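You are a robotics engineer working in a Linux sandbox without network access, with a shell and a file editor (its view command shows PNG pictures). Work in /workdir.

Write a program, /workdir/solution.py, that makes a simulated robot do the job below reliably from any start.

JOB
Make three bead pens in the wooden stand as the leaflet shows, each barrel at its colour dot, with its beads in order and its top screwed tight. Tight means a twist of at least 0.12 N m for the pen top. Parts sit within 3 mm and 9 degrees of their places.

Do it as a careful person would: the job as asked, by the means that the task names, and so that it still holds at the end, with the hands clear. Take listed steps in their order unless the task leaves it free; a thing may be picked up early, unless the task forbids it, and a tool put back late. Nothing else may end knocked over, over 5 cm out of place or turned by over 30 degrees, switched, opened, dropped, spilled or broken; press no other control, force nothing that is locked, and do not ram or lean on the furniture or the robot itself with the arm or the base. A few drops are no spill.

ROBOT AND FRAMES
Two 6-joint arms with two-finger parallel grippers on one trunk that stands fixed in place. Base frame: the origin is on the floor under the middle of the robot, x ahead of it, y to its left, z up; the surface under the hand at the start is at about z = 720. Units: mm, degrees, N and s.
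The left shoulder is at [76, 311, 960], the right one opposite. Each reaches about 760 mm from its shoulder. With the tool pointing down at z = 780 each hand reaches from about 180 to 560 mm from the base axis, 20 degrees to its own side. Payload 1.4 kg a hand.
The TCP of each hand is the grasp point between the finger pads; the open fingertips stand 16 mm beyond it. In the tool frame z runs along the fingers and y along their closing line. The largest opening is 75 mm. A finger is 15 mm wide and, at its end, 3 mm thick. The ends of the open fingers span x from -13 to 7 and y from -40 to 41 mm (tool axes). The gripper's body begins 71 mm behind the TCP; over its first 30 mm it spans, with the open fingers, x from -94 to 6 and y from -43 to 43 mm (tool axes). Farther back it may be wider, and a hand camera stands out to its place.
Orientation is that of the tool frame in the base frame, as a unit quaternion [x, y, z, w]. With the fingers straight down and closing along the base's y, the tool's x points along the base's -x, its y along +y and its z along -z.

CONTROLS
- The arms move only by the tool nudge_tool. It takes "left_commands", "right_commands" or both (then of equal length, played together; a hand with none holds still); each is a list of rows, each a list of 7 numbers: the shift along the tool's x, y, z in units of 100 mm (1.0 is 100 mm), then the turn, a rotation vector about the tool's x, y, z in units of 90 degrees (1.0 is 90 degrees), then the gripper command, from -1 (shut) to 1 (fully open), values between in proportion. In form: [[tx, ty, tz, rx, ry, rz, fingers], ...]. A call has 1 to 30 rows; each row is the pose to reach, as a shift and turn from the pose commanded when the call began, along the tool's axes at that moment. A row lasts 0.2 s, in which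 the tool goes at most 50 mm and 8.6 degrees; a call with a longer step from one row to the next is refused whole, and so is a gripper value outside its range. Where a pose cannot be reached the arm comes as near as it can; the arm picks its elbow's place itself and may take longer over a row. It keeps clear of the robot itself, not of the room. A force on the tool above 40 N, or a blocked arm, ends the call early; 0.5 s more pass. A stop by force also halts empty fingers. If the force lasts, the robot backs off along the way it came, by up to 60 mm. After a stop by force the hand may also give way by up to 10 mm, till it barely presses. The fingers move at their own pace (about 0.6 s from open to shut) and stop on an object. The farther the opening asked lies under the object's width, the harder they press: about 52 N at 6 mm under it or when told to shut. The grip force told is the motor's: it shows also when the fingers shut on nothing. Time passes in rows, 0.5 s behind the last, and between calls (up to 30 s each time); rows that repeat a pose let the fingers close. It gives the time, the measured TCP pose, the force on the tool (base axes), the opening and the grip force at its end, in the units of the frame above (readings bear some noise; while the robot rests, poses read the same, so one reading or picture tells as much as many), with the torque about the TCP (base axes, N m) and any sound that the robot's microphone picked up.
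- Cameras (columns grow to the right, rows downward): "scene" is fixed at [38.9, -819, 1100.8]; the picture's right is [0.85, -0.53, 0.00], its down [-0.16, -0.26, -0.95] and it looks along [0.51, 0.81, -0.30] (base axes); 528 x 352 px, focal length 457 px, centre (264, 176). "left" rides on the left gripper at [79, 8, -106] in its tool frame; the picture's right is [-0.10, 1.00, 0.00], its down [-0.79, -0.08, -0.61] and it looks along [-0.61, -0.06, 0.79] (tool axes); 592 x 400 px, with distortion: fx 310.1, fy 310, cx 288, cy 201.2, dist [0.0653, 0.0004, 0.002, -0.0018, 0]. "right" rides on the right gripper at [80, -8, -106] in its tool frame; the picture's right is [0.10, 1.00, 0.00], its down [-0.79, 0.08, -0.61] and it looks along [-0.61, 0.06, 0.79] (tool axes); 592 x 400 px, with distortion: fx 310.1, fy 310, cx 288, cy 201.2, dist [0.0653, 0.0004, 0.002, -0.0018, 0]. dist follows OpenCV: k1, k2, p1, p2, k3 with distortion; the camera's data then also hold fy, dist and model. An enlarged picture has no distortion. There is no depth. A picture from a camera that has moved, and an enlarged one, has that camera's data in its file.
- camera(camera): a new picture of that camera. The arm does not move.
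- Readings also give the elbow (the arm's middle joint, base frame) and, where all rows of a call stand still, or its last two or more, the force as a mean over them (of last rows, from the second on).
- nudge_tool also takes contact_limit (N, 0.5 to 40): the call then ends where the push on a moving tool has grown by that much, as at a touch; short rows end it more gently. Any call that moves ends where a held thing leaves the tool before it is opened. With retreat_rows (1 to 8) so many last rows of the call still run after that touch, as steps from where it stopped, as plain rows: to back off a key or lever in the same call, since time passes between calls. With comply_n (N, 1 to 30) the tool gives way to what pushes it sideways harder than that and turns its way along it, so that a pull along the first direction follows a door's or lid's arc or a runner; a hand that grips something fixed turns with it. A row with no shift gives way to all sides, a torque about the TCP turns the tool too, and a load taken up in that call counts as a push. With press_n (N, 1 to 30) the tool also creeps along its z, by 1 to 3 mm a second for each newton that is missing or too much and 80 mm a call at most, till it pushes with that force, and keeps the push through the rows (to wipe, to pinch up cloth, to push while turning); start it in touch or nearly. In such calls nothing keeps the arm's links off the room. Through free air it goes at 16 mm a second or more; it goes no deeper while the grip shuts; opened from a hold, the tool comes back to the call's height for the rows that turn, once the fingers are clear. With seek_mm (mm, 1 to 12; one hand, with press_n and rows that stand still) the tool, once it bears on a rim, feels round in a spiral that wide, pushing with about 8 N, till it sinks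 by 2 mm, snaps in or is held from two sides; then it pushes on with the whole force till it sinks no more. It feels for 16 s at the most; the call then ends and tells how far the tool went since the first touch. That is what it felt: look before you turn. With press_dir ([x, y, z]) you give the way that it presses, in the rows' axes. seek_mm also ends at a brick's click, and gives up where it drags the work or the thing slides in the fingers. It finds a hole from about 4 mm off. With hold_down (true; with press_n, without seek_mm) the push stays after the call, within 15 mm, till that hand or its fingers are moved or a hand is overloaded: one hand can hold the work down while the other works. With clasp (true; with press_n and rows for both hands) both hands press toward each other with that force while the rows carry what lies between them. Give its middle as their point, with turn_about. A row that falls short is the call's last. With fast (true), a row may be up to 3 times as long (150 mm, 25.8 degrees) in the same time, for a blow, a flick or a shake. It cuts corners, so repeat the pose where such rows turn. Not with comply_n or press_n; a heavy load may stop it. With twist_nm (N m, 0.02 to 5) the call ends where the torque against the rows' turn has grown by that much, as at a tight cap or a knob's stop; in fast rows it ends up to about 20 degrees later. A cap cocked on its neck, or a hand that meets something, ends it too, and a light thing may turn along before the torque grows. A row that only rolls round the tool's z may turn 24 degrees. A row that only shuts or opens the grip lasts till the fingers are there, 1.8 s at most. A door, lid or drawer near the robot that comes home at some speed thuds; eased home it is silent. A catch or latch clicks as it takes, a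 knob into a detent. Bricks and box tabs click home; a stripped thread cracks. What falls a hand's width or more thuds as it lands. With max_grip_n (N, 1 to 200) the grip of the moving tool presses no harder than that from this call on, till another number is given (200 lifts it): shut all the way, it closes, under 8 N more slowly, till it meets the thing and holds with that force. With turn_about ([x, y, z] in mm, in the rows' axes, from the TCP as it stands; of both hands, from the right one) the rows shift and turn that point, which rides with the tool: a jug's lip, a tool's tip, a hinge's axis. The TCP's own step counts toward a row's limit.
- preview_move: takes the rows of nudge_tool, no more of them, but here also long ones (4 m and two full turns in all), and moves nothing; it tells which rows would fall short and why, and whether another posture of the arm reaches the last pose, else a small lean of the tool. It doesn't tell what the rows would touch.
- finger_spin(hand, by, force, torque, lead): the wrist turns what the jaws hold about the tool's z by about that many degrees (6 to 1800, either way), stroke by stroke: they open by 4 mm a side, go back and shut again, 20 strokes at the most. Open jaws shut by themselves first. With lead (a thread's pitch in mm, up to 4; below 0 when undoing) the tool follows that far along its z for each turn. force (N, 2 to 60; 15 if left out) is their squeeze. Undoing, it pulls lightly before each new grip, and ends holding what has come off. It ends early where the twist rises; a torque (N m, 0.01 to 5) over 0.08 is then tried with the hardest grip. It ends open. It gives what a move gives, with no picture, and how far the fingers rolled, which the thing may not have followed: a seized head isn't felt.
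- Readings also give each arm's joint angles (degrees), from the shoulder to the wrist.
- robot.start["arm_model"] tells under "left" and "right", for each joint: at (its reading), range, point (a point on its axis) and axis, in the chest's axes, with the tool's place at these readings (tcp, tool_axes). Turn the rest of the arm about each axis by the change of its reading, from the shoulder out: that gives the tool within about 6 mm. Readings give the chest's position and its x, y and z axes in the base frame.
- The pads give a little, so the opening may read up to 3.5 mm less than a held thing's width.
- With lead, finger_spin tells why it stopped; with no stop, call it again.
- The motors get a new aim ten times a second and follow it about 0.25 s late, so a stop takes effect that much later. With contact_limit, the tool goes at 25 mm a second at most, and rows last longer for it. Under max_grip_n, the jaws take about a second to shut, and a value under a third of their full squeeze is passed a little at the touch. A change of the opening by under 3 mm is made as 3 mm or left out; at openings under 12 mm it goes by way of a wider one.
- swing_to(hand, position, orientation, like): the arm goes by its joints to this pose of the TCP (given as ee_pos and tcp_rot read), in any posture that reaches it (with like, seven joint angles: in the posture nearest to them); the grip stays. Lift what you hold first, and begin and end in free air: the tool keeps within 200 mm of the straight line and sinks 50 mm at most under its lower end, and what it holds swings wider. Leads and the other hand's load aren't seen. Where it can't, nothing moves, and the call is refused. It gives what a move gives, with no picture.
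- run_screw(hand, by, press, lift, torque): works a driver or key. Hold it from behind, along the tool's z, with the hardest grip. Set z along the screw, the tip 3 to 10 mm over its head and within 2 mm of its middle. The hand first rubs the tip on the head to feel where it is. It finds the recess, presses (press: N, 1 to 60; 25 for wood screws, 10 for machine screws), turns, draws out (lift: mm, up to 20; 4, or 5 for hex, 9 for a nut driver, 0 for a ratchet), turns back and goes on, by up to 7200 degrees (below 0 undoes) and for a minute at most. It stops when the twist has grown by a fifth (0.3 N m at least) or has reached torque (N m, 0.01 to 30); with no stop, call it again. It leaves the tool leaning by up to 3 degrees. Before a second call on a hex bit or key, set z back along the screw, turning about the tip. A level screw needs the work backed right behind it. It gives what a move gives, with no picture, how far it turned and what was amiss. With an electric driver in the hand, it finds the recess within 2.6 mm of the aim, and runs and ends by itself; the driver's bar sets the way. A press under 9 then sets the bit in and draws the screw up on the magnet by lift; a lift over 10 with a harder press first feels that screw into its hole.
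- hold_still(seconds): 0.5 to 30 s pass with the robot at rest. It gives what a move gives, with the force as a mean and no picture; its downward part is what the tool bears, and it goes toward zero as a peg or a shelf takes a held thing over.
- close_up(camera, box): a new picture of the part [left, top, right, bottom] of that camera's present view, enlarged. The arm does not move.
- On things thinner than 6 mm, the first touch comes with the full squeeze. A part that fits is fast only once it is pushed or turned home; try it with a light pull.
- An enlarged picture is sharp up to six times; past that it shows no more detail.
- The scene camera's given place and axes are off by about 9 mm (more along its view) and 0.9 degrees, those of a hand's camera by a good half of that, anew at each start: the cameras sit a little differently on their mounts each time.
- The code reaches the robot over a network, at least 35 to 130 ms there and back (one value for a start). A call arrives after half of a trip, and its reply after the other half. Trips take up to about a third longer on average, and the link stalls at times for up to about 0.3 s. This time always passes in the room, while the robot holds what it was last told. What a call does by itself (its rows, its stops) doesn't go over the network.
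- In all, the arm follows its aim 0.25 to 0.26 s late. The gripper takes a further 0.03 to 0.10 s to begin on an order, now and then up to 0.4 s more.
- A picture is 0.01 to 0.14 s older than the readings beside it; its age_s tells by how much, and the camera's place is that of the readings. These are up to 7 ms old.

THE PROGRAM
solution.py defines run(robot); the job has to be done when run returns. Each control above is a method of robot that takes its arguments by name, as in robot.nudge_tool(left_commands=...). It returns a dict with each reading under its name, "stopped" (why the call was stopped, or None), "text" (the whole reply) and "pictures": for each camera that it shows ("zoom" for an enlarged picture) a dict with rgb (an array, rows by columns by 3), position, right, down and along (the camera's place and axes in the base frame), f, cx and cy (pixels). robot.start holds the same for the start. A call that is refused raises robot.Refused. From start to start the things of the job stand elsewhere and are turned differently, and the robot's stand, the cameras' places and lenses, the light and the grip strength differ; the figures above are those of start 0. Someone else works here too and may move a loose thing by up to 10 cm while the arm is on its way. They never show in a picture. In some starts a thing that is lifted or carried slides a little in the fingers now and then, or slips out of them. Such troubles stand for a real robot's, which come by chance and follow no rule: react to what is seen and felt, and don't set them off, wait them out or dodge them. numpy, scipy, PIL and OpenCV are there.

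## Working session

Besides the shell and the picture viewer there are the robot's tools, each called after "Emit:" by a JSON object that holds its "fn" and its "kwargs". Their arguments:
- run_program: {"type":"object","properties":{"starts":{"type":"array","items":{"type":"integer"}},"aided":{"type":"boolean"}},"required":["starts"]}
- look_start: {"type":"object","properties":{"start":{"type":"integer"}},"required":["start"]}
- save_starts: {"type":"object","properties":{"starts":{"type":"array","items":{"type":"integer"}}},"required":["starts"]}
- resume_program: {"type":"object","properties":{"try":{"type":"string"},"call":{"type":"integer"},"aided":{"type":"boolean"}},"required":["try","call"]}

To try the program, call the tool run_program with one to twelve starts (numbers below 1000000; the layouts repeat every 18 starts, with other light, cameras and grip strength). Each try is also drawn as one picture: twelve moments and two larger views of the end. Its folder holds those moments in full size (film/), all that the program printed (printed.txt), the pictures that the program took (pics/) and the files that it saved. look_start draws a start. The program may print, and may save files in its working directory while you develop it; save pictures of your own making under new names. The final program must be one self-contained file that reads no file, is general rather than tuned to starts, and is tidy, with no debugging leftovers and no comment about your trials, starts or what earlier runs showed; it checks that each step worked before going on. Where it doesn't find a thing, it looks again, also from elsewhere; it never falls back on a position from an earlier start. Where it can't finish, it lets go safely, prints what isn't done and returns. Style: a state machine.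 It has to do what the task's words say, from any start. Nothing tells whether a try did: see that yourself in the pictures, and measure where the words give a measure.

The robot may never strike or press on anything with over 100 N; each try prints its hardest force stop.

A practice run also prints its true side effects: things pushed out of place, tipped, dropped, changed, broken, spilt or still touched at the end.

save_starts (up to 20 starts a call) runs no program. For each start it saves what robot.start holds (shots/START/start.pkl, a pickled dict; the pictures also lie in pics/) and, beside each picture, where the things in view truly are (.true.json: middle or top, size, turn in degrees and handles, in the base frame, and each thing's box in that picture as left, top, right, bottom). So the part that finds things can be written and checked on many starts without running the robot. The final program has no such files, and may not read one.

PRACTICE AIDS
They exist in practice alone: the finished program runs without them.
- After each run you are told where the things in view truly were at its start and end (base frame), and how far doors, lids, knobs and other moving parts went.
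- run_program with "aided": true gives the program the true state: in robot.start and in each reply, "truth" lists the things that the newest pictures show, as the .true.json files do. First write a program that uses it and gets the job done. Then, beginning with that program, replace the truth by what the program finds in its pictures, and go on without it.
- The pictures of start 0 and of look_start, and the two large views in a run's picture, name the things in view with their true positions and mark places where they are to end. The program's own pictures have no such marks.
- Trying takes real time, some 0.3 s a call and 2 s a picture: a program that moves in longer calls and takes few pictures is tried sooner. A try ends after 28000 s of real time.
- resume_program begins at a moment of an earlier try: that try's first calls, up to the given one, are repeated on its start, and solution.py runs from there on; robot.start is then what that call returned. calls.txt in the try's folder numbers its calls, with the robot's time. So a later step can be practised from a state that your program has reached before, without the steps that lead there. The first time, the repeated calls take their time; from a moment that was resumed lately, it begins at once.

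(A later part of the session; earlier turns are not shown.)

```bash
cd /workdir; cat src/20_view.py src/30_find.py
```

```text
# ---------------------------------------------------------------- pictures

class View:
    """A picture of a hand camera, placed in the room by that arm's present calibration."""

    def __init__(self, arm, q, picture):
        self.arm, self.q = arm, q
        self.rgb = np.asarray(picture["rgb"])
        self.f = picture["f"]
        self.centre = np.array([picture["cx"], picture["cy"]]) - 0.5
        self.size = np.array(self.rgb.shape[1::-1])
        self.place()

    def place(self):
        self.at, self.axes = self.arm.camera_pose(self.q)

    def project(self, points):
        local = (points - self.at) @ self.axes
        return self.centre + self.f * local[..., :2] / np.maximum(local[..., 2:], 1.0)

    def ray(self, pixels):
        flat = (np.asarray(pixels, float) - self.centre) / self.f
        return unit(np.concatenate([flat, np.ones_like(flat[..., :1])], -1) @ self.axes.T)

    def on_level(self, pixels, z):
        ray = self.ray(pixels)
        return self.at + ray * ((z - self.at[2]) / np.minimum(ray[..., 2:], -1e-3))

    def planes(self, pixel):
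        """The upright and the sloping plane through a pixel's ray, each as its normal and a point."""
        ray = self.ray(pixel)
        right = unit(np.cross(ray, UP))
        return [(right, self.at), (np.cross(right, ray), self.at)]

    def scale(self, point):
        """Pixels per mm at a point."""
        return self.f / np.maximum((point - self.at) @ self.axes[:, 2], 1.0)

    def shows(self, points, margin=0.0):
        """Whether points lie in the picture, with a margin in mm."""
        pixels, border = self.project(points), margin * self.scale(points)[..., None]
        return np.all((pixels >= border) & (pixels <= self.size - 1 - border), axis=-1)

    def warp(self, corner, across, down, shape):
        """The picture on a flat grid of the room, in units of the mat's colour."""
        lens = np.array([[self.f, 0, self.centre[0]], [0, self.f, self.centre[1]], [0, 0, 1]])
        grid = lens @ self.axes.T @ np.c_[across, down, corner - self.at]
        middle = corner + across * shape[0] / 2 + down * shape[1] / 2
        shrink = self.scale(middle) * np.linalg.norm(across)
        rgb = self.rgb.astype(np.float32)
        if shrink > 1.3:
            rgb = cv2.GaussianBlur(rgb, (0, 0), 0.4 * shrink)
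        flat = cv2.warpPerspective(rgb, grid, tuple(int(n) for n in shape),
                                   flags=cv2.INTER_LINEAR | cv2.WARP_INVERSE_MAP, borderMode=cv2.BORDER_REPLICATE)
        return flat / np.float32(self.arm.white)


class Plan:
    """A view laid onto a level plane of the room."""

    def __init__(self, view, z, detail, bounds=BENCH):
        self.view, self.detail = view, detail
        corners = view.on_level(np.array([[0, 0], [1, 0], [0, 1], [1, 1]]) * (view.size - 1), z)[:, :2]
        low, high = np.clip(corners.min(0), *bounds), np.clip(corners.max(0), *bounds)
        self.corner = np.r_[low, z]
        shape = np.maximum((high - low) * detail, 8)
        self.image = view.warp(self.corner, np.array([1, 0, 0]) / detail, np.array([0, 1, 0]) / detail, shape)

    def points(self, columns, rows):
        return self.corner + np.stack([columns, rows, np.zeros_like(rows)], -1) / self.detail

    def peaks(self, score, least, apart, margin):
        """The places of the score's peaks, the highest first."""
        size = 2 * int(apart * self.detail) + 1
        rows, columns = np.nonzero((score > least) & (score >= cv2.dilate(score, np.ones((size, size)))))
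        order = np.argsort(-score[rows, columns])
        points = self.points(columns[order], rows[order])
        return points[self.view.shows(points, margin)]


class Patch:
    """The part of a view round a point, seen square on, upright and at a fixed scale.

    Places in it are given in mm to the right of and above that point.
    """

    def __init__(self, view, point, half=(20.0, 20.0), detail=4.0):
        self.view, self.point, self.detail = view, point, detail
        self.distance = np.linalg.norm(point - view.at)
        self.along = (point - view.at) / self.distance
        self.right = unit(np.cross(self.along, UP))
        self.up = np.cross(self.right, self.along)
        self.middle = np.rint(np.array(half) * detail)
        self.image = view.warp(self.room(self.middle * [-1, 1] / detail), self.right / detail,
                               -self.up / detail, 2 * self.middle + 1)

    def room(self, places):
        return self.point + places[..., :1] * self.right + places[..., 1:] * self.up

    def flat(self, points):
        out = points - self.view.at
        return np.stack([out @ self.right, out @ self.up], -1) * (self.distance / (out @ self.along))[..., None]

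    def pixel(self, places):
        return self.view.project(self.room(places))

    def sample(self, places, image=None):
        image = self.image if image is None else image
        grid = np.float32(self.middle + places * [1, -1] * self.detail).reshape(1, -1, 2)
        values = cv2.remap(image, grid, None, cv2.INTER_LINEAR, borderMode=cv2.BORDER_REPLICATE)
        return values.reshape(places.shape[:-1] + image.shape[2:])

    def blurred(self, mm):
        return cv2.GaussianBlur(self.image, (0, 0), mm * self.detail)

    def shifted(self, image, places, reach):
        """For each place the square of the image round it."""
        span = int(reach * self.detail)
        padded = np.pad(image, [(span, span)] * 2 + [(0, 0)] * (image.ndim - 2), mode="edge")
        at = np.clip(np.rint(self.middle + places * [1, -1] * self.detail), 0, 2 * self.middle).astype(int)
        return np.array([padded[row:row + 2 * span + 1, column:column + 2 * span + 1] for column, row in at])

    def summit(self, score):
        """The shift at which a square of scores is highest, and that score."""
        at, best = summit(score)
        return (at - len(score) // 2) * [1, -1] / self.detail, best

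    @cached_property
    def slopes(self):
        """The structure tensor of the colours (right-right, right-up, up-up)."""
        down, across = np.gradient(self.blurred(1 / self.detail) * self.detail, axis=(0, 1))
        return np.stack([(across * across).mean(-1), -(across * down).mean(-1), (down * down).mean(-1)], -1)

    def outside(self, places):
        """An image that is 0 within a polygon and 1 outside it."""
        mask = np.ones(self.image.shape[:2], np.float32)
        return cv2.fillPoly(mask, [np.int32(np.rint(self.middle + places * [1, -1] * self.detail))], 0)

    def edges(self, places, normals, reach, faint=0.04):
        """For each place and each shift, how clear an edge with that place's normal shows there."""
        xx, xy, yy = np.moveaxis(self.shifted(self.slopes, places, reach), -1, 0)
        nx, ny = np.float32(normals).T[:, :, None, None]
        square = nx * nx * xx + 2 * nx * ny * xy + ny * ny * yy
        strength = np.sqrt(xx + yy)
        return np.clip(3 * square / (xx + yy + 1e-9) - 2, 0, 1) * strength / (strength + faint)

    def match(self, places, normals, reach):
        """The shift at which an outline lies best on the edges, and the share of it that does."""
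        return self.summit(self.edges(places, normals, reach).mean(0))


def summit(score):
    """Column and row of the highest score, between the pixels, and that score."""
    row, column = np.unravel_index(score.argmax(), score.shape)
    near = np.pad(score, 1, mode="reflect")[row:row + 3, column:column + 3]
    fine = [(a - c) / min(2 * (a - 2 * b + c), -1e-9) for a, b, c in (near[1], near[:, 1])]
    return np.array([column, row]) + fine, score[row, column]


def moved(planes, shift):
    return [(normal, at + shift) for normal, at in planes]


def meeting(planes, guess, leeway=(8.0, 8.0, 8.0)):
    """The point that lies best on the planes, and near the guess where they leave it free."""
    normals = np.array([normal for normal, _ in planes])
    misses = np.array([normal @ (at - guess) for normal, at in planes])
    return guess + np.linalg.solve(normals.T @ normals + np.diag((0.3 / np.array(leeway)) ** 2), normals.T @ misses)


def rim(places, count=56):
    """Evenly spaced points on the convex outline of places, and their outward normals."""
    hull = cv2.convexHull(np.float32(places))[:, 0].astype(float)
    hull = np.vstack([hull, hull[:1]])
    run = np.r_[0, np.cumsum(np.linalg.norm(np.diff(hull, axis=0), axis=1))]

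    def walk(lead):
        stops = (np.arange(count) + lead) % count * run[-1] / count
        return np.c_[np.interp(stops, run, hull[:, 0]), np.interp(stops, run, hull[:, 1])]

    return walk(0), unit(walk(0.4) - walk(-0.4)) @ np.array([[0, -1], [1, 0]])


def beyond(outline, places):
    """How far places lie outside a convex outline."""
    points, normals = outline
    return ((places[:, None] - points) * normals).sum(-1).max(1)

# ---------------------------------------------------------------- finding things in a view

@dataclass
class Seen:
    """A thing in a view: anchor is the point of it that shows at pixel."""
    kind: str
    view: View
    pixel: np.ndarray
    anchor: np.ndarray
    score: float
    axis: np.ndarray = None


def mat_colour(views):
    pixels = np.vstack([view.rgb[::4, ::4].reshape(-1, 3) for view in views]).astype(float)
    plain = (pixels.min(1) > 0.72 * pixels.max(1)) & (pixels.max(1) > 70)
    return np.median(pixels[plain], 0)


def colour_gap(colours, reference):
    """How unlike two colours are, with little weight on their brightness."""
    gap = np.log(colours + 0.15) - np.log(np.asarray(reference) + 0.15)
    shade = gap.mean(-1, keepdims=True)
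    return np.linalg.norm(gap - 0.72 * shade, axis=-1)


def likeness(colours, reference, haze=0.15, full=0.7):
    """1 where a colour has the reference's hue and the share full of its depth, 0 for greys and other hues."""
    tint, wanted = (np.log(c + haze) - np.log(c + haze).mean(-1, keepdims=True)
                    for c in (colours, np.float32(reference)))
    share = tint @ wanted / (wanted @ wanted)
    stray = np.linalg.norm(tint - share[..., None] * wanted, axis=-1) / np.linalg.norm(wanted)
    return np.clip((share - 0.8 * stray) / full, 0, 1)


def dark_spots(view, z, radius, least):
    """Places on a level where a dark disc of this radius has a brighter ring all round it."""
    plan = Plan(view, z, 4 / radius)
    light = np.log(cv2.GaussianBlur(plan.image.max(-1), (0, 0), 1.5) + 0.06)
    ring = np.zeros((15, 15), np.uint8)
    cv2.circle(ring, (7, 7), 7, 1)
    return plan.peaks(cv2.erode(light, ring) - light, least, 2 * radius, 1.8 * radius)


def lumps(view):
    """Places on the mat where something small and compact shows."""
    plan = Plan(view, MAT_Z + 7, 1.5)
    down, across = np.gradient(cv2.GaussianBlur(plan.image, (0, 0), 0.8), axis=(0, 1))
    xx, xy, yy = (cv2.GaussianBlur((a * b).mean(-1), (0, 0), 7) for a, b in
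                  ((across, across), (across, down), (down, down)))
    return plan.peaks(np.sqrt(np.abs((xx + yy) / 2 - np.hypot((xx - yy) / 2, xy))), 0.008, 8, 6)


def hole_in(patch, mouth, radius, reach):
    """Where a dark upright hole near mouth shows in the patch, and how much darker than its rim it is."""
    def ring(size):
        return patch.flat(mouth + circle(size * radius, count=20))

    light = patch.blurred(radius / 8).max(-1)
    inner, outer = (patch.shifted(np.sqrt(light), ring(size), reach).mean(0) for size in (0.75, 1.3))
    shift, _ = patch.summit(outer - inner)
    dark, bright = (patch.sample(ring(size) + shift, light) + 0.06 for size in (0.5, 1.7))
    return patch.flat(mouth) + shift, np.log(np.quantile(bright, 0.1) / np.median(dark))


def fit_outline(patch, centre, shape, reach, axis=UP):
    """The shift, the score and the facing at which a part's outline fits best."""
    facings = np.arange(0, 60, 10) if shape is FACETED and abs(axis[2]) > 0.9 else [heading(axis)]
    return max((patch.match(*rim(patch.flat(centre + shape.hull(facing) @ frame(axis).T)), reach) + (facing,)
                for facing in facings), key=lambda fit: fit[1])


def fit_pair(patch, hulls, reach):
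    """The shift and the score at which the common outline of two things fits best."""
    rims = [np.array(rim(patch.flat(hull))) for hull in hulls]
    bare = [own[:, beyond(other, own[0]) > 0] for own, other in zip(rims, rims[::-1])]
    return patch.match(*np.hstack(bare), reach)


def body_colour(patch, place, radius):
    return np.median(patch.sample(place + np.vstack([circle(k * radius)[:, :2] for k in (0.4, 0.6, 0.8)])), 0)


def upright_bead(view, mouth):
    """The bead whose hole shows near mouth, or None."""
    patch = Patch(view, mouth, (20, 22))
    place, depth = hole_in(patch, mouth, BORE, 1.5)
    if depth < 0.5:
        return None
    pixel, best = patch.pixel(place), None
    colour = body_colour(patch, place + patch.flat(mouth - 5 * UP), 6.5)
    for kind, (shape, reference) in KINDS.items():
        gap = colour_gap(colour, reference)
        if gap < 0.45 and shape is not CAP:
            anchor = view.on_level(pixel, MAT_Z + shape.height / 2 + shape.mouth)
            score = fit_outline(patch, anchor - shape.mouth * UP, shape, 0.75)[1] - 0.35 * gap
            if best is None or score > best.score:
                best = Seen(kind, view, pixel, anchor, score, UP)
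    return best if best and best.score > 0.3 and view.shows(best.anchor - 4 * UP, 6) else None


def upright_beads(view):
    beads = (upright_bead(view, mouth) for mouth in dark_spots(view, MAT_Z + 12, BORE, 0.25)[:25])
    return [bead for bead in beads if bead]


def part_near(view, kind, centre, reach):
    """A part of this kind that lies any way up, by its outline and its colour; or None."""
    shape, reference = KINDS[kind]
    patch = Patch(view, centre, (14 + reach, 15 + reach))
    if shape in (ROUND, FACETED):
        shift, score = patch.match(*rim(circle(7.8)[:, :2]), reach)
    else:
        shift, score, _ = fit_outline(patch, centre, shape, reach)
    if score < 0.25 or colour_gap(body_colour(patch, shift, 0.4 * shape.width), reference) > 0.4:
        return None
    if shape is CAP:
        light = patch.sample(shift + np.vstack([circle(r)[:, :2] for r in (1.5, 3, 4.5)])).mean(-1)
        if light.std() < 0.12 * light.mean():
            return None
        fits = [fit_outline(patch, centre, CAP, reach, lying)[:2] for lying in level(np.arange(0, 180, 15))]
        shift, score = max(fits + [(shift, score)], key=lambda fit: fit[1])
    if score < 0.33 or not view.shows(patch.room(shift), 8):
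        return None
    return Seen(kind, view, patch.pixel(shift), view.on_level(patch.pixel(shift), centre[2]), score)


def likely_places(view, kind):
    """Where a view shows a blob of a kind's colour or, for the grey kinds, any lump."""
    reference = KINDS[kind][1]
    if np.ptp(reference) < 0.2:
        return lumps(view)
    plan = Plan(view, MAT_Z + 7, 1.0)
    like = likeness(plan.image, reference)
    return plan.peaks(cv2.GaussianBlur(like, (0, 0), 3) - cv2.GaussianBlur(like, (0, 0), 12), 0.25, 8, 6)


def resting_axis(sightings, shape):
    """The axis of a part in close views, toward its upper or closed end, and how well its outline then fits."""
    slopes = {ROUND: (35, 46, 57, 68, 79, 90), FACETED: (51, 90)}.get(shape, (90,))
    axes = [UP, -UP] + [turn(UP, yaw) @ turn((0, 1, 0), slope) @ UP for slope in slopes for yaw in range(0, 360, 10)]
    outlines, holes = np.zeros((2, len(axes)))
    for seen in sightings:
        patch = Patch(seen.view, seen.anchor, detail=6.0)
        light = patch.blurred(0.25).max(-1) + 0.06
        for k, axis in enumerate(axes):
            shift, score, _ = fit_outline(patch, seen.anchor, shape, 1.5, axis)
            outlines[k] += score / len(sightings)
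            for end in (-1,) if shape is CAP else (-1, 1):
                rings = (seen.anchor + circle(size * BORE, end * shape.mouth) @ frame(axis).T for size in (0.5, 1.6))
                inner, outer = (patch.sample(patch.flat(ring) + shift, light) for ring in rings)
                hole = np.clip(np.log(np.quantile(outer, 0.2) / np.median(inner)), 0, 0.8) - 0.2
                holes[k] += hole * np.clip(-3 * end * axis @ patch.along - 0.5, 0, 1) / len(sightings)
    best = np.argmax(outlines + holes / (1 if shape is ROUND else 3))
    dbg('  axis', np.round(axes[best], 2).tolist(), outlines[best], holes[best], outlines[:2])
    return axes[best] if shape is CAP or axes[best][2] > -0.5 else UP, outlines[best]


def likest(colour, kinds, most):
    """The kind that has this colour, or None."""
    gap, kind = min((colour_gap(colour, KINDS[kind][1]), kind) for kind in kinds)
    return kind if gap < most else None


def sockets(view):
    """The holes of the stand, each named after the colour of its dot."""
    found = []
    for mouth in dark_spots(view, STAND_TOP_Z - 1, SOCKET_RADIUS, 0.6)[:8]:
        patch = Patch(view, mouth, (30, 45))
        place, depth = hole_in(patch, mouth, SOCKET_RADIUS, 2.5)
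        wood = patch.sample(place + patch.flat(mouth + circle(13.0)))
        if depth < 0.7 or np.quantile(colour_gap(wood, (1.0, 0.72, 0.42)), 0.8) > 0.3:
            continue
        pixel = patch.pixel(place)
        anchor = view.on_level(pixel, STAND_TOP_Z - 1)
        dot = anchor + DOT_FROM_SOCKET + np.linspace(-14, 14, 15)[:, None] * UP
        colours = patch.sample(patch.flat(dot))
        colour = np.median(colours[np.argsort(colours[:, 2] / colours.sum(1))[-5:]], 0)
        kind = likest(colour * 0.9 / colour.max(), LEAFLET, 0.5)
        if kind and view.shows(dot[7], 5):
            found.append(Seen(kind + " socket", view, pixel, anchor, depth))
    return found


def barrel_near(view, kind, end, reach, axis=-UP, leans=(0,)):
    """The end of a barrel's coloured part, which runs from there along axis; or None."""
    patch = Patch(view, end, (36 + reach, 36 + reach) if len(leans) > 1 else (12 + reach, 34 + reach))
    like, best = likeness(patch.blurred(0.2), KINDS[kind][1], 0.05, FULL[0]), (0.25, None, None)
    for lean in leans:
        way = turn(patch.along, lean) @ axis
        side = unit(np.cross(patch.along, way))
        arc = np.radians(np.linspace(-55, 55, 10))[:, None]
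        outward = np.vstack([np.repeat([side, -side], 12, 0), np.sin(arc) * side + np.cos(arc) * np.cross(side, way)
                             * -np.sign(np.cross(side, way) @ patch.along)])
        lengths = np.r_[np.tile(np.linspace(2, 32, 12), 2), np.zeros(10)]
        places = patch.flat(end + BARREL_RADIUS * outward + lengths[:, None] * way)
        normals = unit(patch.flat(end + np.vstack([outward[:24], np.tile(-way, (10, 1))])))
        inner, outer = (patch.shifted(like, places + k * normals, reach) for k in (-0.9, 0.9))
        shift, step = patch.summit((inner - outer).mean(0))
        body = patch.sample(patch.flat(end + np.arange(8, 32, 3)[:, None] * way) + shift, like)
        if step > best[0] and np.median(body) > 0.5:
            best = step, patch.pixel(shift), way
    step, pixel, way = best
    if way is None or not view.shows(end, 8):
        return None
    return Seen(kind + " barrel", view, pixel, view.on_level(pixel, end[2]), step, way)


def barrels_near(view, neck):
    """The upright barrels that have their necks level with this one and within 150 mm of it."""
    plan = Plan(view, neck[2], 1.0, neck[:2] + [[-150], [150]])
    levels = [view.warp(plan.corner - down * UP, *np.eye(3)[:2], plan.image.shape[1::-1])
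              for down in (-12, 6, 14, 22, 30, 38)]
    found = []
    for kind in LEAFLET:
        like = [likeness(image, KINDS[kind][1]) for image in levels]
        score = cv2.GaussianBlur(np.min(like[1:], 0) - like[0], (0, 0), 1.5)
        barrels = [barrel_near(view, kind, point, 8) for point in plan.peaks(score, 0.3, 20, 8)[:3]]
        found += sorted(filter(None, barrels), key=lambda seen: seen.score)[-1:]
    return found


def fingertip(view, side, width):
    """One fingertip against a light ground; its anchor is in the tool's frame."""
    detail = 6
    tip = FINGERTIP * [1, side, 1] + [0, side * width / 2, 0]
    p, rot = view.arm.true_pose(view.q)
    corner, outward, back = p + rot @ (tip + [0, -20 * side, 26]), side * rot[:, 1] / detail, -rot[:, 2] / detail
    light = view.warp(corner, outward, back, (40 * detail, 52 * detail)).max(-1)
    ground = cv2.dilate(cv2.GaussianBlur(light, (0, 0), 2), np.ones((15, 15)))
    dark = np.clip((0.85 - light / np.maximum(ground, 0.5)) / 0.55, 0, 1)
    _, labels = cv2.connectedComponents(np.uint8(dark > 0.5))
    dark *= cv2.dilate(np.uint8(np.isin(labels, labels[-1]) & (labels > 0)), np.ones((7, 7)))
    y, z = np.meshgrid(np.arange(-30, 31) / detail, np.arange(-24, 31) / detail)
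    wedge = np.clip(0.5 + 2.5 * np.minimum.reduce([z, 1.4 + 0.28 * z - y, 1.4 + 0.12 * z + y]), 0, 1)
    misfit = cv2.matchTemplate(dark, np.float32(wedge), cv2.TM_SQDIFF) / wedge.sum()
    (column, row), score = summit(-misfit)
    if score < -0.25:
        return None
    return Seen("tip", view, view.project(corner + (column + 30) * outward + (row + 24) * back), tip, 1 + score)


def rod_near(view, tip, length, reach, end=True):
    """The tip of an upright rod of which so much is bare, or None. Without its end in view only sideways."""
    patch = Patch(view, tip, (6 + reach, length + 8), detail=7.0)
    drop, best = -patch.flat(tip - length * UP)[1], (0, None)
    for lean in np.arange(-0.06, 0.061, 0.02) if length > 12 else [0.0]:
        def sides(heights):
            places = np.array([(lean * h + side * ROD_RADIUS, h) for h in heights for side in (-1, 1)])
            return patch.edges(places, np.tile([1, 0], (len(places), 1)), reach, 0.08).reshape(len(heights), 2, -1)

        score = sides(np.linspace(-drop, -1.5, 12)).mean(0).prod(0) ** 0.5
        side = int(np.sqrt(len(score)))
        if end:
            dome = level(np.arange(30, 151, 20))[:, :2]
            cap = patch.edges(dome * [1.3, 1.5] - [0, 1.4], dome, reach, 0.08).mean(0).ravel()
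            score = 0.7 * score + 0.3 * cap - 0.25 * sides(np.linspace(0.6, 2.4, 4)).mean((0, 1))
        else:
            score = score - np.repeat(np.abs(np.arange(side) - side // 2), side)
        shift, score = patch.summit(score.reshape(side, side))
        best = max(best, (score, shift), key=lambda fit: fit[0])
    return Seen("rod", view, patch.pixel(best[1]), tip, best[0]) if best[0] > 0.45 else None


def finger_ends(width):
    """The corners of both fingers' last stretch, in the tool's frame."""
    return (FINGER_END + [0, width / 2, 0]) * np.array([[[1, 1, 1]], [[1, -1, 1]]])


def finger_likeness(patch, sure):
    """1 where a patch is as dark and as dull as a finger, which is known to show at the sure places."""
    image = patch.blurred(0.25)
    red, green, blue = np.moveaxis(image, -1, 0)
    hue, tint = (green - np.minimum(red, blue)) / (green + 0.1), np.ptp(image, axis=-1) / (image.max(-1) + 0.1)
    hue = hue - np.clip(np.median(patch.sample(sure, hue)), 0, 0.08)
    return np.clip([(0.09 - hue) / 0.07, (0.42 - tint) / 0.15, (0.75 - green) / 0.25], 0, 1).prod(0)


def fingers_near(patch, p, rot, width, part):
    """The shift at which a hand's fingers fit best round a part's outline, a score, and the nearer one's outline."""
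    reach, near = 12, 1 if (patch.view.at - p) @ rot[:, 1] > 0 else -1
    ends = p + finger_ends(width)[::near] @ rot.T
    rims = [np.array(rim(patch.flat(end), 120)) for end in ends]
    tips = [outline[:, np.linalg.norm(outline[0] - patch.flat(end[:4].mean(0)), axis=1) < 18]
            for outline, end in zip(rims, ends)]
    places, normals = np.hstack([tip[:, np.minimum(beyond(other, tip[0]), beyond(part, tip[0])) > 1]
                                 for tip, other in zip(tips, rims[::-1])])
    like = finger_likeness(patch, patch.flat(ends[0][4:].mean(0)) + circle(4)[:, :2])
    steps = [patch.shifted(like, places - k * normals, reach) - patch.shifted(like, places + k * normals, reach)
             for k in (0.5, 2.0)]
    shift, score = patch.summit(np.mean(steps, (0, 1)) + patch.edges(*tips[0], reach, 0.02).mean(0))
    return shift, score / 2, rims[0][0] + 0.6 * rims[0][1] + shift


def arc_near(patch, centre, shape, axis, cover, weight):
    """The shift and score of as much of a part's outline as is not covered; a 2 x 2 weight counts against shifts."""
    reach, fits, bare = 6, [], patch.outside(cover)
    steps = np.linspace(-reach, reach, 2 * int(reach * patch.detail) + 1)
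    shifts = np.stack(np.meshgrid(steps, -steps), -1)
    unlikely = 0.1 * (shifts @ weight * shifts).sum(-1)
    for facing in np.arange(0, 60, 10) if shape is FACETED else [0]:
        places, normals = rim(patch.flat(centre + shape.hull(facing) @ frame(axis).T))
        shows = patch.shifted(bare, places, reach)
        clear = ((patch.edges(places, normals, reach, 0.02) - 0.25) * shows).sum(0)
        fits.append(patch.summit(clear / np.sqrt(shows.sum(0) + 4) - unlikely))
    return max(fits, key=lambda fit: fit[1])
```

```bash
cd /workdir; cat src/40_calibrate.py src/50_room.py src/55_grips.py
```

```text
# ---------------------------------------------------------------- calibration

@dataclass(eq=False)
class Mark:
    """A point that stands still in the room, at a height known to within leeway."""
    at: np.ndarray
    leeway: float
    z: float = field(init=False)

    def __post_init__(self):
        self.at, self.z = np.array(self.at), self.at[2]


class Calibration:
    """Fits the errors of both arms and the places of marks to all that the cameras saw."""

    def __init__(self, arms):
        self.arms = arms
        self.sightings = []
        self.spans = []

    def add(self, seen, mark=None, noise=0.4):
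        """Notes a sighting of a mark or, without one, of a point of the camera's own hand."""
        view = seen.view
        slope = (seen.pixel - view.centre) / view.f
        self.sightings.append((view.arm, view.q, slope, mark, seen.anchor, noise))

    def solve(self, rounds=4):
        marks = list(dict.fromkeys(s[3] for s in self.sightings if s[3] is not None))
        count = len(Arm.USUAL_ERRORS)
        first = count * len(self.arms)
        prior = np.r_[np.tile(Arm.USUAL_ERRORS, len(self.arms)), np.ravel([(*m.at[:2], m.z) for m in marks])]
        spread = np.r_[np.tile(Arm.ERROR_SPREAD, len(self.arms)), np.ravel([(100, 100, m.leeway) for m in marks])]
        x = np.r_[np.ravel([arm.errors for arm in self.arms]), np.ravel([m.at for m in marks])]
        for _ in range(rounds):
            firmness = 1 / (spread ** 2 + (prior - x) ** 2 / 6)
            normal, pull = np.diag(firmness), (prior - x) * firmness
            self.misses = []
            for k, arm in enumerate(self.arms):
                own = [s for s in self.sightings if s[0] is arm]
                if own:
                    columns = np.array([first + 3 * marks.index(s[3]) if s[3] else -1 for s in own])
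                    miss, jac = self.linearise(arm, own, x, slice(k * count, (k + 1) * count), columns)
                    weight = np.repeat(1 / (1 + (miss ** 2).sum(1) / 4), 2)
                    normal += jac.T @ (jac * weight[:, None])
                    pull -= jac.T @ (miss.ravel() * weight)
                    self.misses.append(miss)
            for a, b, length in self.spans:
                i, j = (first + 3 * marks.index(mark) for mark in (a, b))
                between, row = x[j:j + 3] - x[i:i + 3], np.zeros(len(x))
                row[i:i + 3], row[j:j + 3] = -unit(between), unit(between)
                normal += np.outer(row, row) / 0.1 ** 2
                pull += row * (length - np.linalg.norm(between)) / 0.1 ** 2
            x = x + np.linalg.solve(normal, pull)
        for k, arm in enumerate(self.arms):
            arm.errors = x[k * count:(k + 1) * count]
        for mark, at in zip(marks, x[first:].reshape(-1, 3)):
            mark.at = at

    @staticmethod
    def linearise(arm, sightings, x, errors, columns):
        """The misses of one arm's sightings, in units of their noise, and how they change with x."""
        _, q, slopes, _, anchors, noise = (np.array(column) for column in zip(*sightings))
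        fixed = columns >= 0
        spots = x[columns[:, None] + np.arange(3)]

        def misses(values, shift=0.0):
            p, rot = arm.true_pose(q, values)
            at, axes = arm.camera_pose(q, values)
            points = np.where(fixed[:, None], spots + shift, p + np.einsum("nij,nj->ni", rot, anchors))
            local = np.einsum("ni,nij->nj", points - at, axes)
            return (local[:, :2] - slopes * local[:, 2:]) / (noise * np.sqrt(1 + (slopes ** 2).sum(1)))[:, None]

        miss = misses(x[errors])
        jac = np.zeros(miss.shape + x.shape)
        for k, step in enumerate(np.eye(len(x[errors])) * 1e-3):
            jac[:, :, errors.start + k] = (misses(x[errors] + step) - miss) * 1e3
        for k, step in enumerate(np.eye(3)):
            jac[fixed, :, columns[fixed] + k] = (misses(x[errors], step) - miss)[fixed]
        return miss, jac.reshape(-1, len(x))

# ---------------------------------------------------------------- the room and ways through it

@dataclass(eq=False)
class Part:
    """A loose bead, top or barrel. Its mark lies rise above its middle; axis is None while unknown."""
    kind: str
    mark: Mark
    rise: float = 0.0
    axis: np.ndarray = None
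    facing: float = 0.0
    barrel: bool = False

    @property
    def centre(self):
        return self.mark.at - self.rise * UP

    @property
    def shape(self):
        return KINDS[self.kind][0]

    @property
    def upright(self):
        return self.axis is not None and self.axis[2] > 0.98

    @property
    def rest(self):
        """How far its middle is above what it lies on."""
        if self.axis is None:
            return self.shape.height / 2
        return -(self.shape.hull(self.facing) @ frame(self.axis).T)[:, 2].min()

    def suits(self, yaw):
        """Whether a hand with this heading would close squarely on it."""
        return self.shape is not FACETED or not self.upright or abs(wrap(yaw - self.facing - 30, 60)) < 13


@dataclass(eq=False)
class Pen:
    """A place in the stand and what has been built there."""
    colour: str
    socket: Mark
    seated: bool = False
    layers: int = 0
    turned: float = 0.0
    excess: float = 0.0
    tight: bool = False

    @property
    def due(self):
        """What it needs next: its barrel, a kind of part, or None for the screwing."""
        return ("barrel", *LEAFLET[self.colour], None)[self.seated + self.layers]

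    @property
    def neck(self):
        return self.socket.at * [1, 1, 0] + (SOCKET_FLOOR_Z + BARREL_LENGTH - COLLAR) * UP

    @property
    def tip(self):
        return self.neck + (COLLAR + ROD_LENGTH) * UP

    @property
    def waist(self):
        return self.socket.at * [1, 1, 0] + HOLD_Z * UP

    @property
    def crown(self):
        """The middle of its top."""
        return self.filled(4) + (CAP.height / 2 + 0.5) * UP

    def filled(self, count):
        """The point of the rod up to which its first beads reach."""
        return self.neck + (COLLAR + sum(KINDS[kind][0].height for kind in LEAFLET[self.colour][:count])) * UP

    def middle(self, layer):
        return self.crown if layer == 4 else (self.filled(layer) + self.filled(layer + 1)) / 2

    def hulls(self, layer):
        """Points that span the part of a layer, and points that span what is under it."""
        barrel = self.neck + np.vstack([circle(BARREL_RADIUS, z) for z in (COLLAR, -14)])
        return [self.middle(k) + KINDS[LEAFLET[self.colour][k]][0].hull() if k >= 0 else barrel
                for k in (layer, layer - 1)]


def finger_points(opening):
    """Points on the skin of both fingers, in the tool's frame."""
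    return np.array([(x, side * (opening / 2 + y), z) for z, front, thickness in FINGER
                     for x in np.linspace(FINGERTIP[0], front, 3 + int(-front / 14))
                     for side in (-1, 1) for y in (0, thickness / 2, thickness)])


def hand_balls():
    """Balls (x, y, z, radius) that fill the gripper's body, its motor and its camera."""
    body = [(x, y, -86, 17) for x in (-8, -32, -56, -80) for y in (-28, 0, 28)]
    motor = [(-44, 0, z, 33) for z in (-120, -140, -160)]
    bracket = [(x, 0, -141 + x / 14, 8) for x in (0, 15, 30, 45, 60)]
    camera = [(x, y, z, 8) for x, z in ((86, -114), (94, -124), (75, -122), (83, -133)) for y in (-13, 0, 13)]
    return np.array(body + motor + bracket + camera, float)


def body(arm, q, opening, load=()):
    """Centres and radii of balls that stand for an arm at joint angles q, with what it carries."""
    p, rot, axes, joints = arm.chain.links(q)
    fingers = finger_points(opening)
    balls = np.vstack([np.c_[fingers, np.zeros(len(fingers))], hand_balls(), *load])
    share = np.linspace(0, 1, 9)[:, None]
    forearm = joints[..., 2:3, :] * (1 - share) + joints[..., 3:4, :] * share
    wrist = joints[..., 4:5, :] + np.array([[-22], [0], [22]]) * axes[..., 4:5, :]
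    link = (wrist[..., :1, :] + joints[..., 3:4, :]) / 2
    centres = np.concatenate([p[..., None, :] + balls[:, :3] @ rot.swapaxes(-1, -2), forearm, link, wrist], -2)
    return centres, np.r_[balls[:, 3], np.full(9, 47.0), np.full(4, 40.0)]


def apart(still, moving):
    """The gap between each ball of the moving body and the still one."""
    (their_centres, their_radii), (centres, radii) = still, moving
    return np.min([cKDTree(their_centres[their_radii == r]).query(centres, distance_upper_bound=150)[0] - r
                   for r in np.unique(their_radii)], 0) - radii


def box_distance(points, low, high):
    out = np.maximum(low - points, points - high)
    return np.linalg.norm(np.maximum(out, 0), axis=-1) + np.minimum(out.max(-1), 0)


class Room:
    """What is known to stand where, and which poses and paths keep clear of it."""

    def __init__(self, arms):
        self.arms = arms
        self.pens, self.parts, self.barrels, self.tried = [], [], [], []
        self.origin, self.axes = np.array([520.0, 0.0, 0.0]), np.eye(3)

    def other(self, arm):
        return self.arms[arm is self.arms[0]]

    def align(self):
        """Takes the board's place from the sockets."""
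        at = np.array(sorted((pen.socket.at for pen in self.pens), key=lambda p: p[1]))
        self.origin, self.axes = at.mean(0) * [1, 1, 0], turn(UP, heading(at[-1] - at[0]) - 90)

    def on_board(self, points):
        return self.origin + np.asarray(points, float) @ self.axes.T

    def local(self, points):
        return (points - self.origin) @ self.axes

    def off_mat(self, points):
        """How far points are outside the mat's edge; below zero within."""
        return box_distance(self.local(points)[..., :2], *MAT[:, :2])

    def floor(self, points):
        return np.where(self.off_mat(points) < 0, MAT_Z, TABLE_Z)

    def gaps(self, points, ignore=()):
        """The distance of points from the nearest thing on the table."""
        posts = [(part.centre, 0, 9.5) for part in self.parts if part not in ignore]
        for barrel in self.barrels:
            if barrel not in ignore:
                posts += [(barrel.mark.at - 75 * UP, 75, 5), (barrel.mark.at, COLLAR + ROD_LENGTH, 2)]
        for pen in self.pens:
            if pen.seated and pen not in ignore:
                posts += [(pen.neck - 50 * UP, 50, 5), (pen.neck + 10 * UP, 54, 9.5 if pen.layers else 2)]
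        posts += [(pin, 4, 1.5) for pin in self.on_board(PINS)]
        local = self.local(points)
        gaps = box_distance(points, *PLATE)
        for low, high in FIXTURES:
            gaps = np.minimum(gaps, box_distance(local, low, high))
        for foot, height, radius in posts:
            gaps = np.minimum(gaps, box_distance(points, foot, foot + height * UP) - radius)
        return gaps

    def clearance(self, arm, q, opening, ignore=(), load=(), hands_gap=20.0):
        """How far an arm at q keeps from everything; fingertips count as 6 mm off the mat when on it.

        The robot keeps clear of itself by its readings, so these count for the plate and the other arm.
        """
        centres, radii = body(arm, q + arm.bend(q), opening, load)
        local = self.local(centres)
        floor = np.minimum(box_distance(local, *MAT), box_distance(local, *TABLE)) + 6 * (radii == 0)
        as_read, other = body(arm, q, opening, load), self.other(arm)
        gaps = np.minimum.reduce([self.gaps(centres, ignore), floor, box_distance(as_read[0], *PLATE) - PLATE_MARGIN])
        if np.isfinite(hands_gap):
            gaps = np.minimum(gaps, apart(body(other, other.q, other.width), as_read) + radii - hands_gap)
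        return (gaps - radii).min(-1)

    @staticmethod
    def postures(arm, p, rot):
        """Joint angles for tool poses, and a cost that is endless out of reach and grows near limits."""
        q, miss = arm.joints_for(p, rot)
        limits = arm.chain.limits + np.outer(np.arange(6) == 2, [16, -18])
        room = np.minimum(q - limits[:, 0], limits[:, 1] - q).min(-1)
        return q, np.where((miss < 0.5) & (room > 4), np.maximum(1 - room / 24, 0) ** 2 * 3, np.inf)

    def way_to(self, arm, p, yaw, tilt, load, hands_gap):
        """A joint path to a pose: the lowest that keeps clear, or else the one that keeps clearest."""
        here, axes = arm.pose()
        ends = [(here, *yaw_and_tilt(axes)), (p, yaw, tilt)]
        best = None
        for height, back in [(0, 0)] + list(itertools.product((810, 870, 930, 980), (0, 50, 110))):
            stops = []
            for at, its_yaw, its_tilt in ends:
                if at[2] < height - 10:
                    top = at * [1, 1, 0] + height * UP - back * unit((at - arm.chain.base) * [1, 1, 0])
                    stops.append((top, its_yaw, its_tilt))
            if height and not stops:
                continue
            path, miss = arm.route(stops + ends[1:])
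            if miss.max() > 1 or path[:, 2].max() > 160:
                continue
            whole = np.vstack([arm.q, path])
            gaps = self.clearance(arm, whole, max(arm.width, arm.opening), (), load, hands_gap)
            steps = np.linalg.norm(np.diff(arm.chain.pose(whole)[0], axis=0), axis=1)
            gone = np.r_[0, np.cumsum(steps)]
            need = np.minimum(28, np.minimum(gaps[0] + 0.2 * gone, gaps[-1] + 0.2 * (gone[-1] - gone)) - 4)
            spare = (gaps - need).min()
            if spare >= 0:
                return path
            if gaps[1:-1].min(initial=99) > 4 and (best is None or spare > best[0]):
                best = spare, path
        if best is None:
            raise Trouble("no clear way for the %s arm" % arm.side)
        return best[1]

    def viewpoints(self, arm, target, yaw, tilt, distance, ignore=(), sway=(40, 20, 70)):
        """Tool poses (position, yaw, tilt) that show the target, those nearest to the wish first."""
        steps = np.array(list(itertools.product(*(np.linspace(-1, 1, n) for n in (9, 7, 5)))))
        yaws, tilts, distances = (steps * sway + [yaw, tilt, distance]).T
        rot = attitude(yaws, tilts)
        eye = target - distances[:, None] * (rot @ arm.mount_axes @ unit(np.array([0, -0.33, 1])))
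        p = eye - rot @ arm.mount_at
        q, cost = self.postures(arm, p, rot)
        cost = cost + (steps ** 2) @ [3, 1.5, 1]
        if any(isinstance(thing, Pen) for thing in ignore):
            cost[np.abs(unit((eye - target) * [1, 1, 0]) @ self.axes[:, 0]) < 0.24] += 4
        for k in np.argsort(cost)[:np.isfinite(cost).sum()]:
            sight = target + np.linspace(25, distances[k], 40)[:, None] * unit(eye[k] - target)
            if self.gaps(sight, ignore).min() > 4 and self.clearance(arm, q[k], arm.opening) > 25:
                yield p[k], yaws[k], tilts[k]

# ---------------------------------------------------------------- choosing how to hold things

# The cost of putting a part down once more on its way.
DETOUR = 25.0


@dataclass
class Grip:
    """A way to take a part: the tool's pose on it, and the tilt and heading at which it is let go."""
    arm: Arm
    p: np.ndarray
    yaw: float
    tilt: float
    cost: float
    last_tilt: float = 0.0
    last_yaw: float = 0.0
    direct: bool = True

    @property
    def rot(self):
        return attitude(self.yaw, self.tilt)


def jaws_for(shape):
    return shape.width + 10


def pinch_points(rise, tilts):
    """For each tilt the point between the pads, rise above their lowest corner, that is safest to aim at."""
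    sin, cos = np.sin(np.radians(tilts)), np.cos(np.radians(tilts))
    inset = np.minimum(1.5 + (rise - 1.5 * (sin + cos)) / (2 * np.maximum(sin, 0.01)), 5.2)
    depth = (rise - (inset - TIP_WIDTH * (sin < 0)) * sin) / cos
    return HEEL - np.stack([inset, 0 * inset, depth], -1)


def pinch_poses(room, part, yaws, tilts):
    """Where the TCP goes to pinch a part low down, and how deep in the pads the part then sits."""
    rot, shifts = attitude(yaws, tilts), np.array([0, -3, -6, 3, 6])[:, None]
    p = part.centre - (rot @ pinch_points(part.rest, tilts)[..., None])[..., 0] + shifts[..., None] * level(yaws)
    tips = p[..., None, :] + finger_points(jaws_for(part.shape))[:58] @ rot.swapaxes(-1, -2)
    p[..., 2] += np.maximum((np.where(room.off_mat(tips) < 2, MAT_Z, TABLE_Z) - tips[..., 2]).max(-1), 0)
    inset, _, depth = np.moveaxis(HEEL - np.einsum("kni,nij->knj", part.centre - p, rot), -1, 0)
    depth = np.minimum.reduce([depth, inset, (TIP_WIDTH - inset + depth) / np.sqrt(2)])
    best = (np.minimum(depth, 4) - 0.2 * np.abs(shifts)).argmax(0), np.arange(len(yaws))
    return p[best], depth[best] + 2.5 * (part.shape is CAP and part.upright)


def grips(room, arm, part, tilts, yaws=None):
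    """The ways in which an arm can take a part, with their costs."""
    azimuth = heading(part.centre - arm.chain.base)
    if yaws is None and part.shape is FACETED:
        yaws = (part.facing + 30 + np.add.outer(np.arange(0, 360, 60), [-7, 0, 7])).ravel()
    elif yaws is None:
        yaws = azimuth + np.arange(-110, 111, 10)
    yaws, tilts = (grid.ravel() for grid in np.meshgrid(yaws, tilts))
    p, depth = pinch_poses(room, part, yaws, tilts)
    q, cost = room.postures(arm, np.array([p, p + 45 * UP]), attitude(yaws, tilts))
    cost = cost.mean(0) + (wrap(yaws - azimuth) / 50) ** 2 + np.where(depth > 1, np.maximum(3.2 - depth, 0) * 4, np.inf)
    for old in room.tried:
        unlike = np.linalg.norm(np.c_[p - old.p, wrap(yaws - old.yaw), 1.5 * (tilts - old.tilt)], axis=1) / 25
        cost += 12 * (old.arm is arm) * np.exp(-unlike ** 2)
    usable = np.flatnonzero(np.isfinite(cost))
    if len(usable) == 0:
        return []
    gaps = room.clearance(arm, q[:, usable], jaws_for(part.shape), [part], hands_gap=-np.inf).min(0)
    return [Grip(arm, p[k], yaws[k], tilts[k], cost[k] + max(6 - gap, 0) ** 2 / 3, tilts[k])
            for k, gap in zip(usable, gaps) if gap > 0]


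def stretch(q):
    """A cost for postures in which the arm is too straight to be moved finely."""
    return (np.maximum(STRETCHED - q[..., 2], 0) / 12) ** 2


def threading_yaws(room, arm, pen, tilts):
    """For each tilt the best heading of an arm at a pen's rod, and its cost."""
    swings = np.arange(-40, 41, 10)
    yaws = heading(pen.tip - arm.chain.base) + swings
    rot = attitude(*np.meshgrid(yaws, tilts))
    p = pen.tip + np.array([35, -8])[:, None, None, None] * UP - rot @ [2, 0, 12]
    q, cost = room.postures(arm, p, rot)
    cost = cost.max(0) + stretch(q[1]) + ((swings + 10 * arm.sign) / 25) ** 2
    return {tilt: (yaws[row.argmin()], row.min()) for tilt, row in zip(tilts, cost)}


def best_grip(room, part, pen):
    """The best way to take an upright part and bring it to a pen with the same hand, or None."""
    tilts, found = np.arange(0, 46, 5), []
    for arm in room.arms:
        at_rod = threading_yaws(room, arm, pen, tilts)
        for grip in grips(room, arm, part, tilts):
            grip.cost += at_rod[grip.tilt][1] + ((grip.tilt - 20) / 20) ** 2
            found.append(grip)
    return min((grip for grip in found if np.isfinite(grip.cost)), key=lambda grip: grip.cost, default=None)


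def moving_grip(room, part):
    """The best way to take a part that is to be put down elsewhere and, if it can be, stood up; or None."""
    found, tilts = [], np.arange(-50, 51, 5)
    if part.axis[2] < -0.9:
        ways = [(None, 70.0)]
    elif part.upright:
        ways = [(None, 0.0)]
    else:
        ends = [part.axis] if part.shape is CAP else [part.axis, -part.axis]
        ways = [([heading(sense * end)], sense * np.degrees(np.arccos(end[2]))) for end in ends for sense in (1, -1)]
    for arm, (yaws, slope) in itertools.product(room.arms, ways + [(None, 360.0)] * (not part.upright)):
        for grip in grips(room, arm, part, tilts, yaws):
            grip.last_tilt, grip.direct = np.clip(grip.tilt + slope, -25, 50), False
            short = abs(grip.tilt + slope - grip.last_tilt) / (24 if part.shape is CAP else 16)
            if short > 1:
                grip.last_tilt, grip.cost = grip.tilt, grip.cost + 40
            else:
                grip.cost += 5 * short ** 2
            grip.cost += DETOUR + ((grip.tilt - 15) / 30) ** 2 + ((grip.last_tilt - 15) / 25) ** 2
            found.append(grip)
    return min(found, key=lambda grip: grip.cost, default=None)


def plan_grip(room, part, pen):
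    """How to take a bead or top: straight to a pen if that goes well, or else to move it first; or None."""
    grip = part.upright and best_grip(room, part, pen)
    return grip if grip and grip.cost < DETOUR else moving_grip(room, part)


def free_spot(room, held, pen):
    """A place on the mat and a heading for putting a held part down, from where it can best go on to a pen."""
    arm, found = held.arm, []
    spots = room.on_board([(x, y, MAT_Z) for x in range(-135, 96, 23) for y in range(-180, 391, 30)])
    spots = spots[room.gaps(spots + 7 * UP) > 24]
    swings = np.arange(-90, 91, 15)
    yaws = heading(spots - arm.chain.base)[:, None] + swings
    rot = attitude(yaws, held.grip.last_tilt)
    p = spots[:, None] + UP - rot @ held.lowest(held.grip.last_tilt)
    q, cost = room.postures(arm, np.array([p, p + 45 * UP]), rot)
    cost = cost.sum(0) + stretch(q[0]) + np.linalg.norm(spots - pen.socket.at, axis=1)[:, None] / 100 + (swings / 60) ** 2
    while np.isfinite(cost).any() and len(found) < 20:
        row, column = at = np.unravel_index(cost.argmin(), cost.shape)
        if room.clearance(arm, q[0][at], 30, hands_gap=-np.inf) > 4.5:
            axis = rot[at] @ held.axis
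            stands = axis[2] > 0.85 or (axis[2] < -0.85 and held.part.shape is not CAP)
            grip = plan_grip(room, Part(held.part.kind, Mark(spots[row] + 7 * UP, 1), 0, UP if stands else axis), pen)
            found.append((cost[at] + (grip.cost if grip else 200), spots[row], yaws[at]))
            if grip and grip.cost < 4:
                break
            cost[np.outer(np.linalg.norm(spots - spots[row], axis=1) < 70, np.abs(swings - swings[column]) < 35)] = np.inf
        cost[at] = np.inf
    if not found:
        raise Trouble("no place to put the %s part down" % held.part.kind)
    dbg('  spots', len(found), min(f[0] for f in found))
    return min(found, key=lambda choice: choice[0])[1:]


def barrel_grip(room, barrel, pen):
    """The best way to take an upright barrel under its neck and bring it to its socket, or None."""
    found, tilts = [], np.arange(35, 61, 5)
    for arm in room.arms:
        ends = []
        for neck, rise in ((barrel.mark.at, 0), (pen.neck, 15)):
            p, swings = neck - (BARREL_GRIP - rise) * UP, np.arange(-40, 41, 10)
            yaws = heading(p - arm.chain.base) + swings
            q, cost = room.postures(arm, np.array([p, p + 45 * UP])[:, None, None], attitude(*np.meshgrid(yaws, tilts)))
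            gaps = room.clearance(arm, q[0], 32, [barrel], hands_gap=-np.inf)
            ends.append((yaws, cost.sum(0) + stretch(q[0]) + np.maximum(14 - gaps, 0) + (swings / 25) ** 2))
        for row, tilt in enumerate(tilts):
            cost = sum(cost[row].min() for _, cost in ends) + abs(tilt - 48) / 10
            yaw, last_yaw = (yaws[cost[row].argmin()] for yaws, cost in ends)
            found.append(Grip(arm, barrel.mark.at - BARREL_GRIP * UP, yaw, tilt, cost, tilt, last_yaw))
    return min((grip for grip in found if np.isfinite(grip.cost)), key=lambda grip: grip.cost, default=None)


@dataclass
class Stance:
    """How one hand holds a barrel still while the other turns the top from one heading to another."""
    holder: Arm
    yaw: float
    turner: Arm
    tilt: float
    first: float
    last: float

    @property
    def point(self):
        return pinch_points(TURN_RISE, self.tilt)


def stances(room, pen):
    """The ways to screw a pen's top, the best first."""
    found = []
    for holder in room.arms:
        turner = room.other(holder)
        yaws = -holder.sign * np.arange(-30, 101, 10.0)
        rot = attitude(yaws, HOLD_TILT)
        q, cost = room.postures(holder, pen.waist - rot @ HOLD_POINT, rot)
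        gaps = room.clearance(holder, q, 24, [pen], hands_gap=-np.inf)
        cost = cost + stretch(q) + np.where(gaps > 3, np.maximum(8 - gaps, 0), np.inf)
        sweep, tilts = np.arange(-130, 131, 10.0), np.arange(0, 61, 5.0)
        rot = attitude(*np.meshgrid(sweep, tilts))
        reach = (rot @ pinch_points(TURN_RISE, tilts)[:, None, :, None])[..., 0]
        turning, strain = room.postures(turner, pen.crown - reach, rot)
        strain += stretch(turning) + np.maximum(14 - room.clearance(turner, turning, 22, [pen], hands_gap=-np.inf), 0)
        usable = strain < 12
        for k in np.flatnonzero(np.isfinite(cost)):
            gaps = np.full(strain.shape, -np.inf)
            gaps[usable] = apart(body(holder, q[k], 10), body(turner, turning[usable], 22)).min(-1)
            costs = strain + (np.maximum(12 - gaps, 0) / 3) ** 2 + cost[k] + tilts[:, None] / 30
            for count in range(4, 11):
                total = np.lib.stride_tricks.sliding_window_view(costs, count, 1).max(-1) - 4 * np.log((count - 1) / 9)
                row, column = np.unravel_index(total.argmin(), total.shape)
                found.append((total[row, column], Stance(holder, yaws[k], turner, tilts[row],
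                                                         sweep[column + count - 1], sweep[column])))
    dbg('merit', min(m for m, _ in found))
    return [stance for total, stance in sorted(found, key=lambda pair: pair[0]) if total < 30]
```

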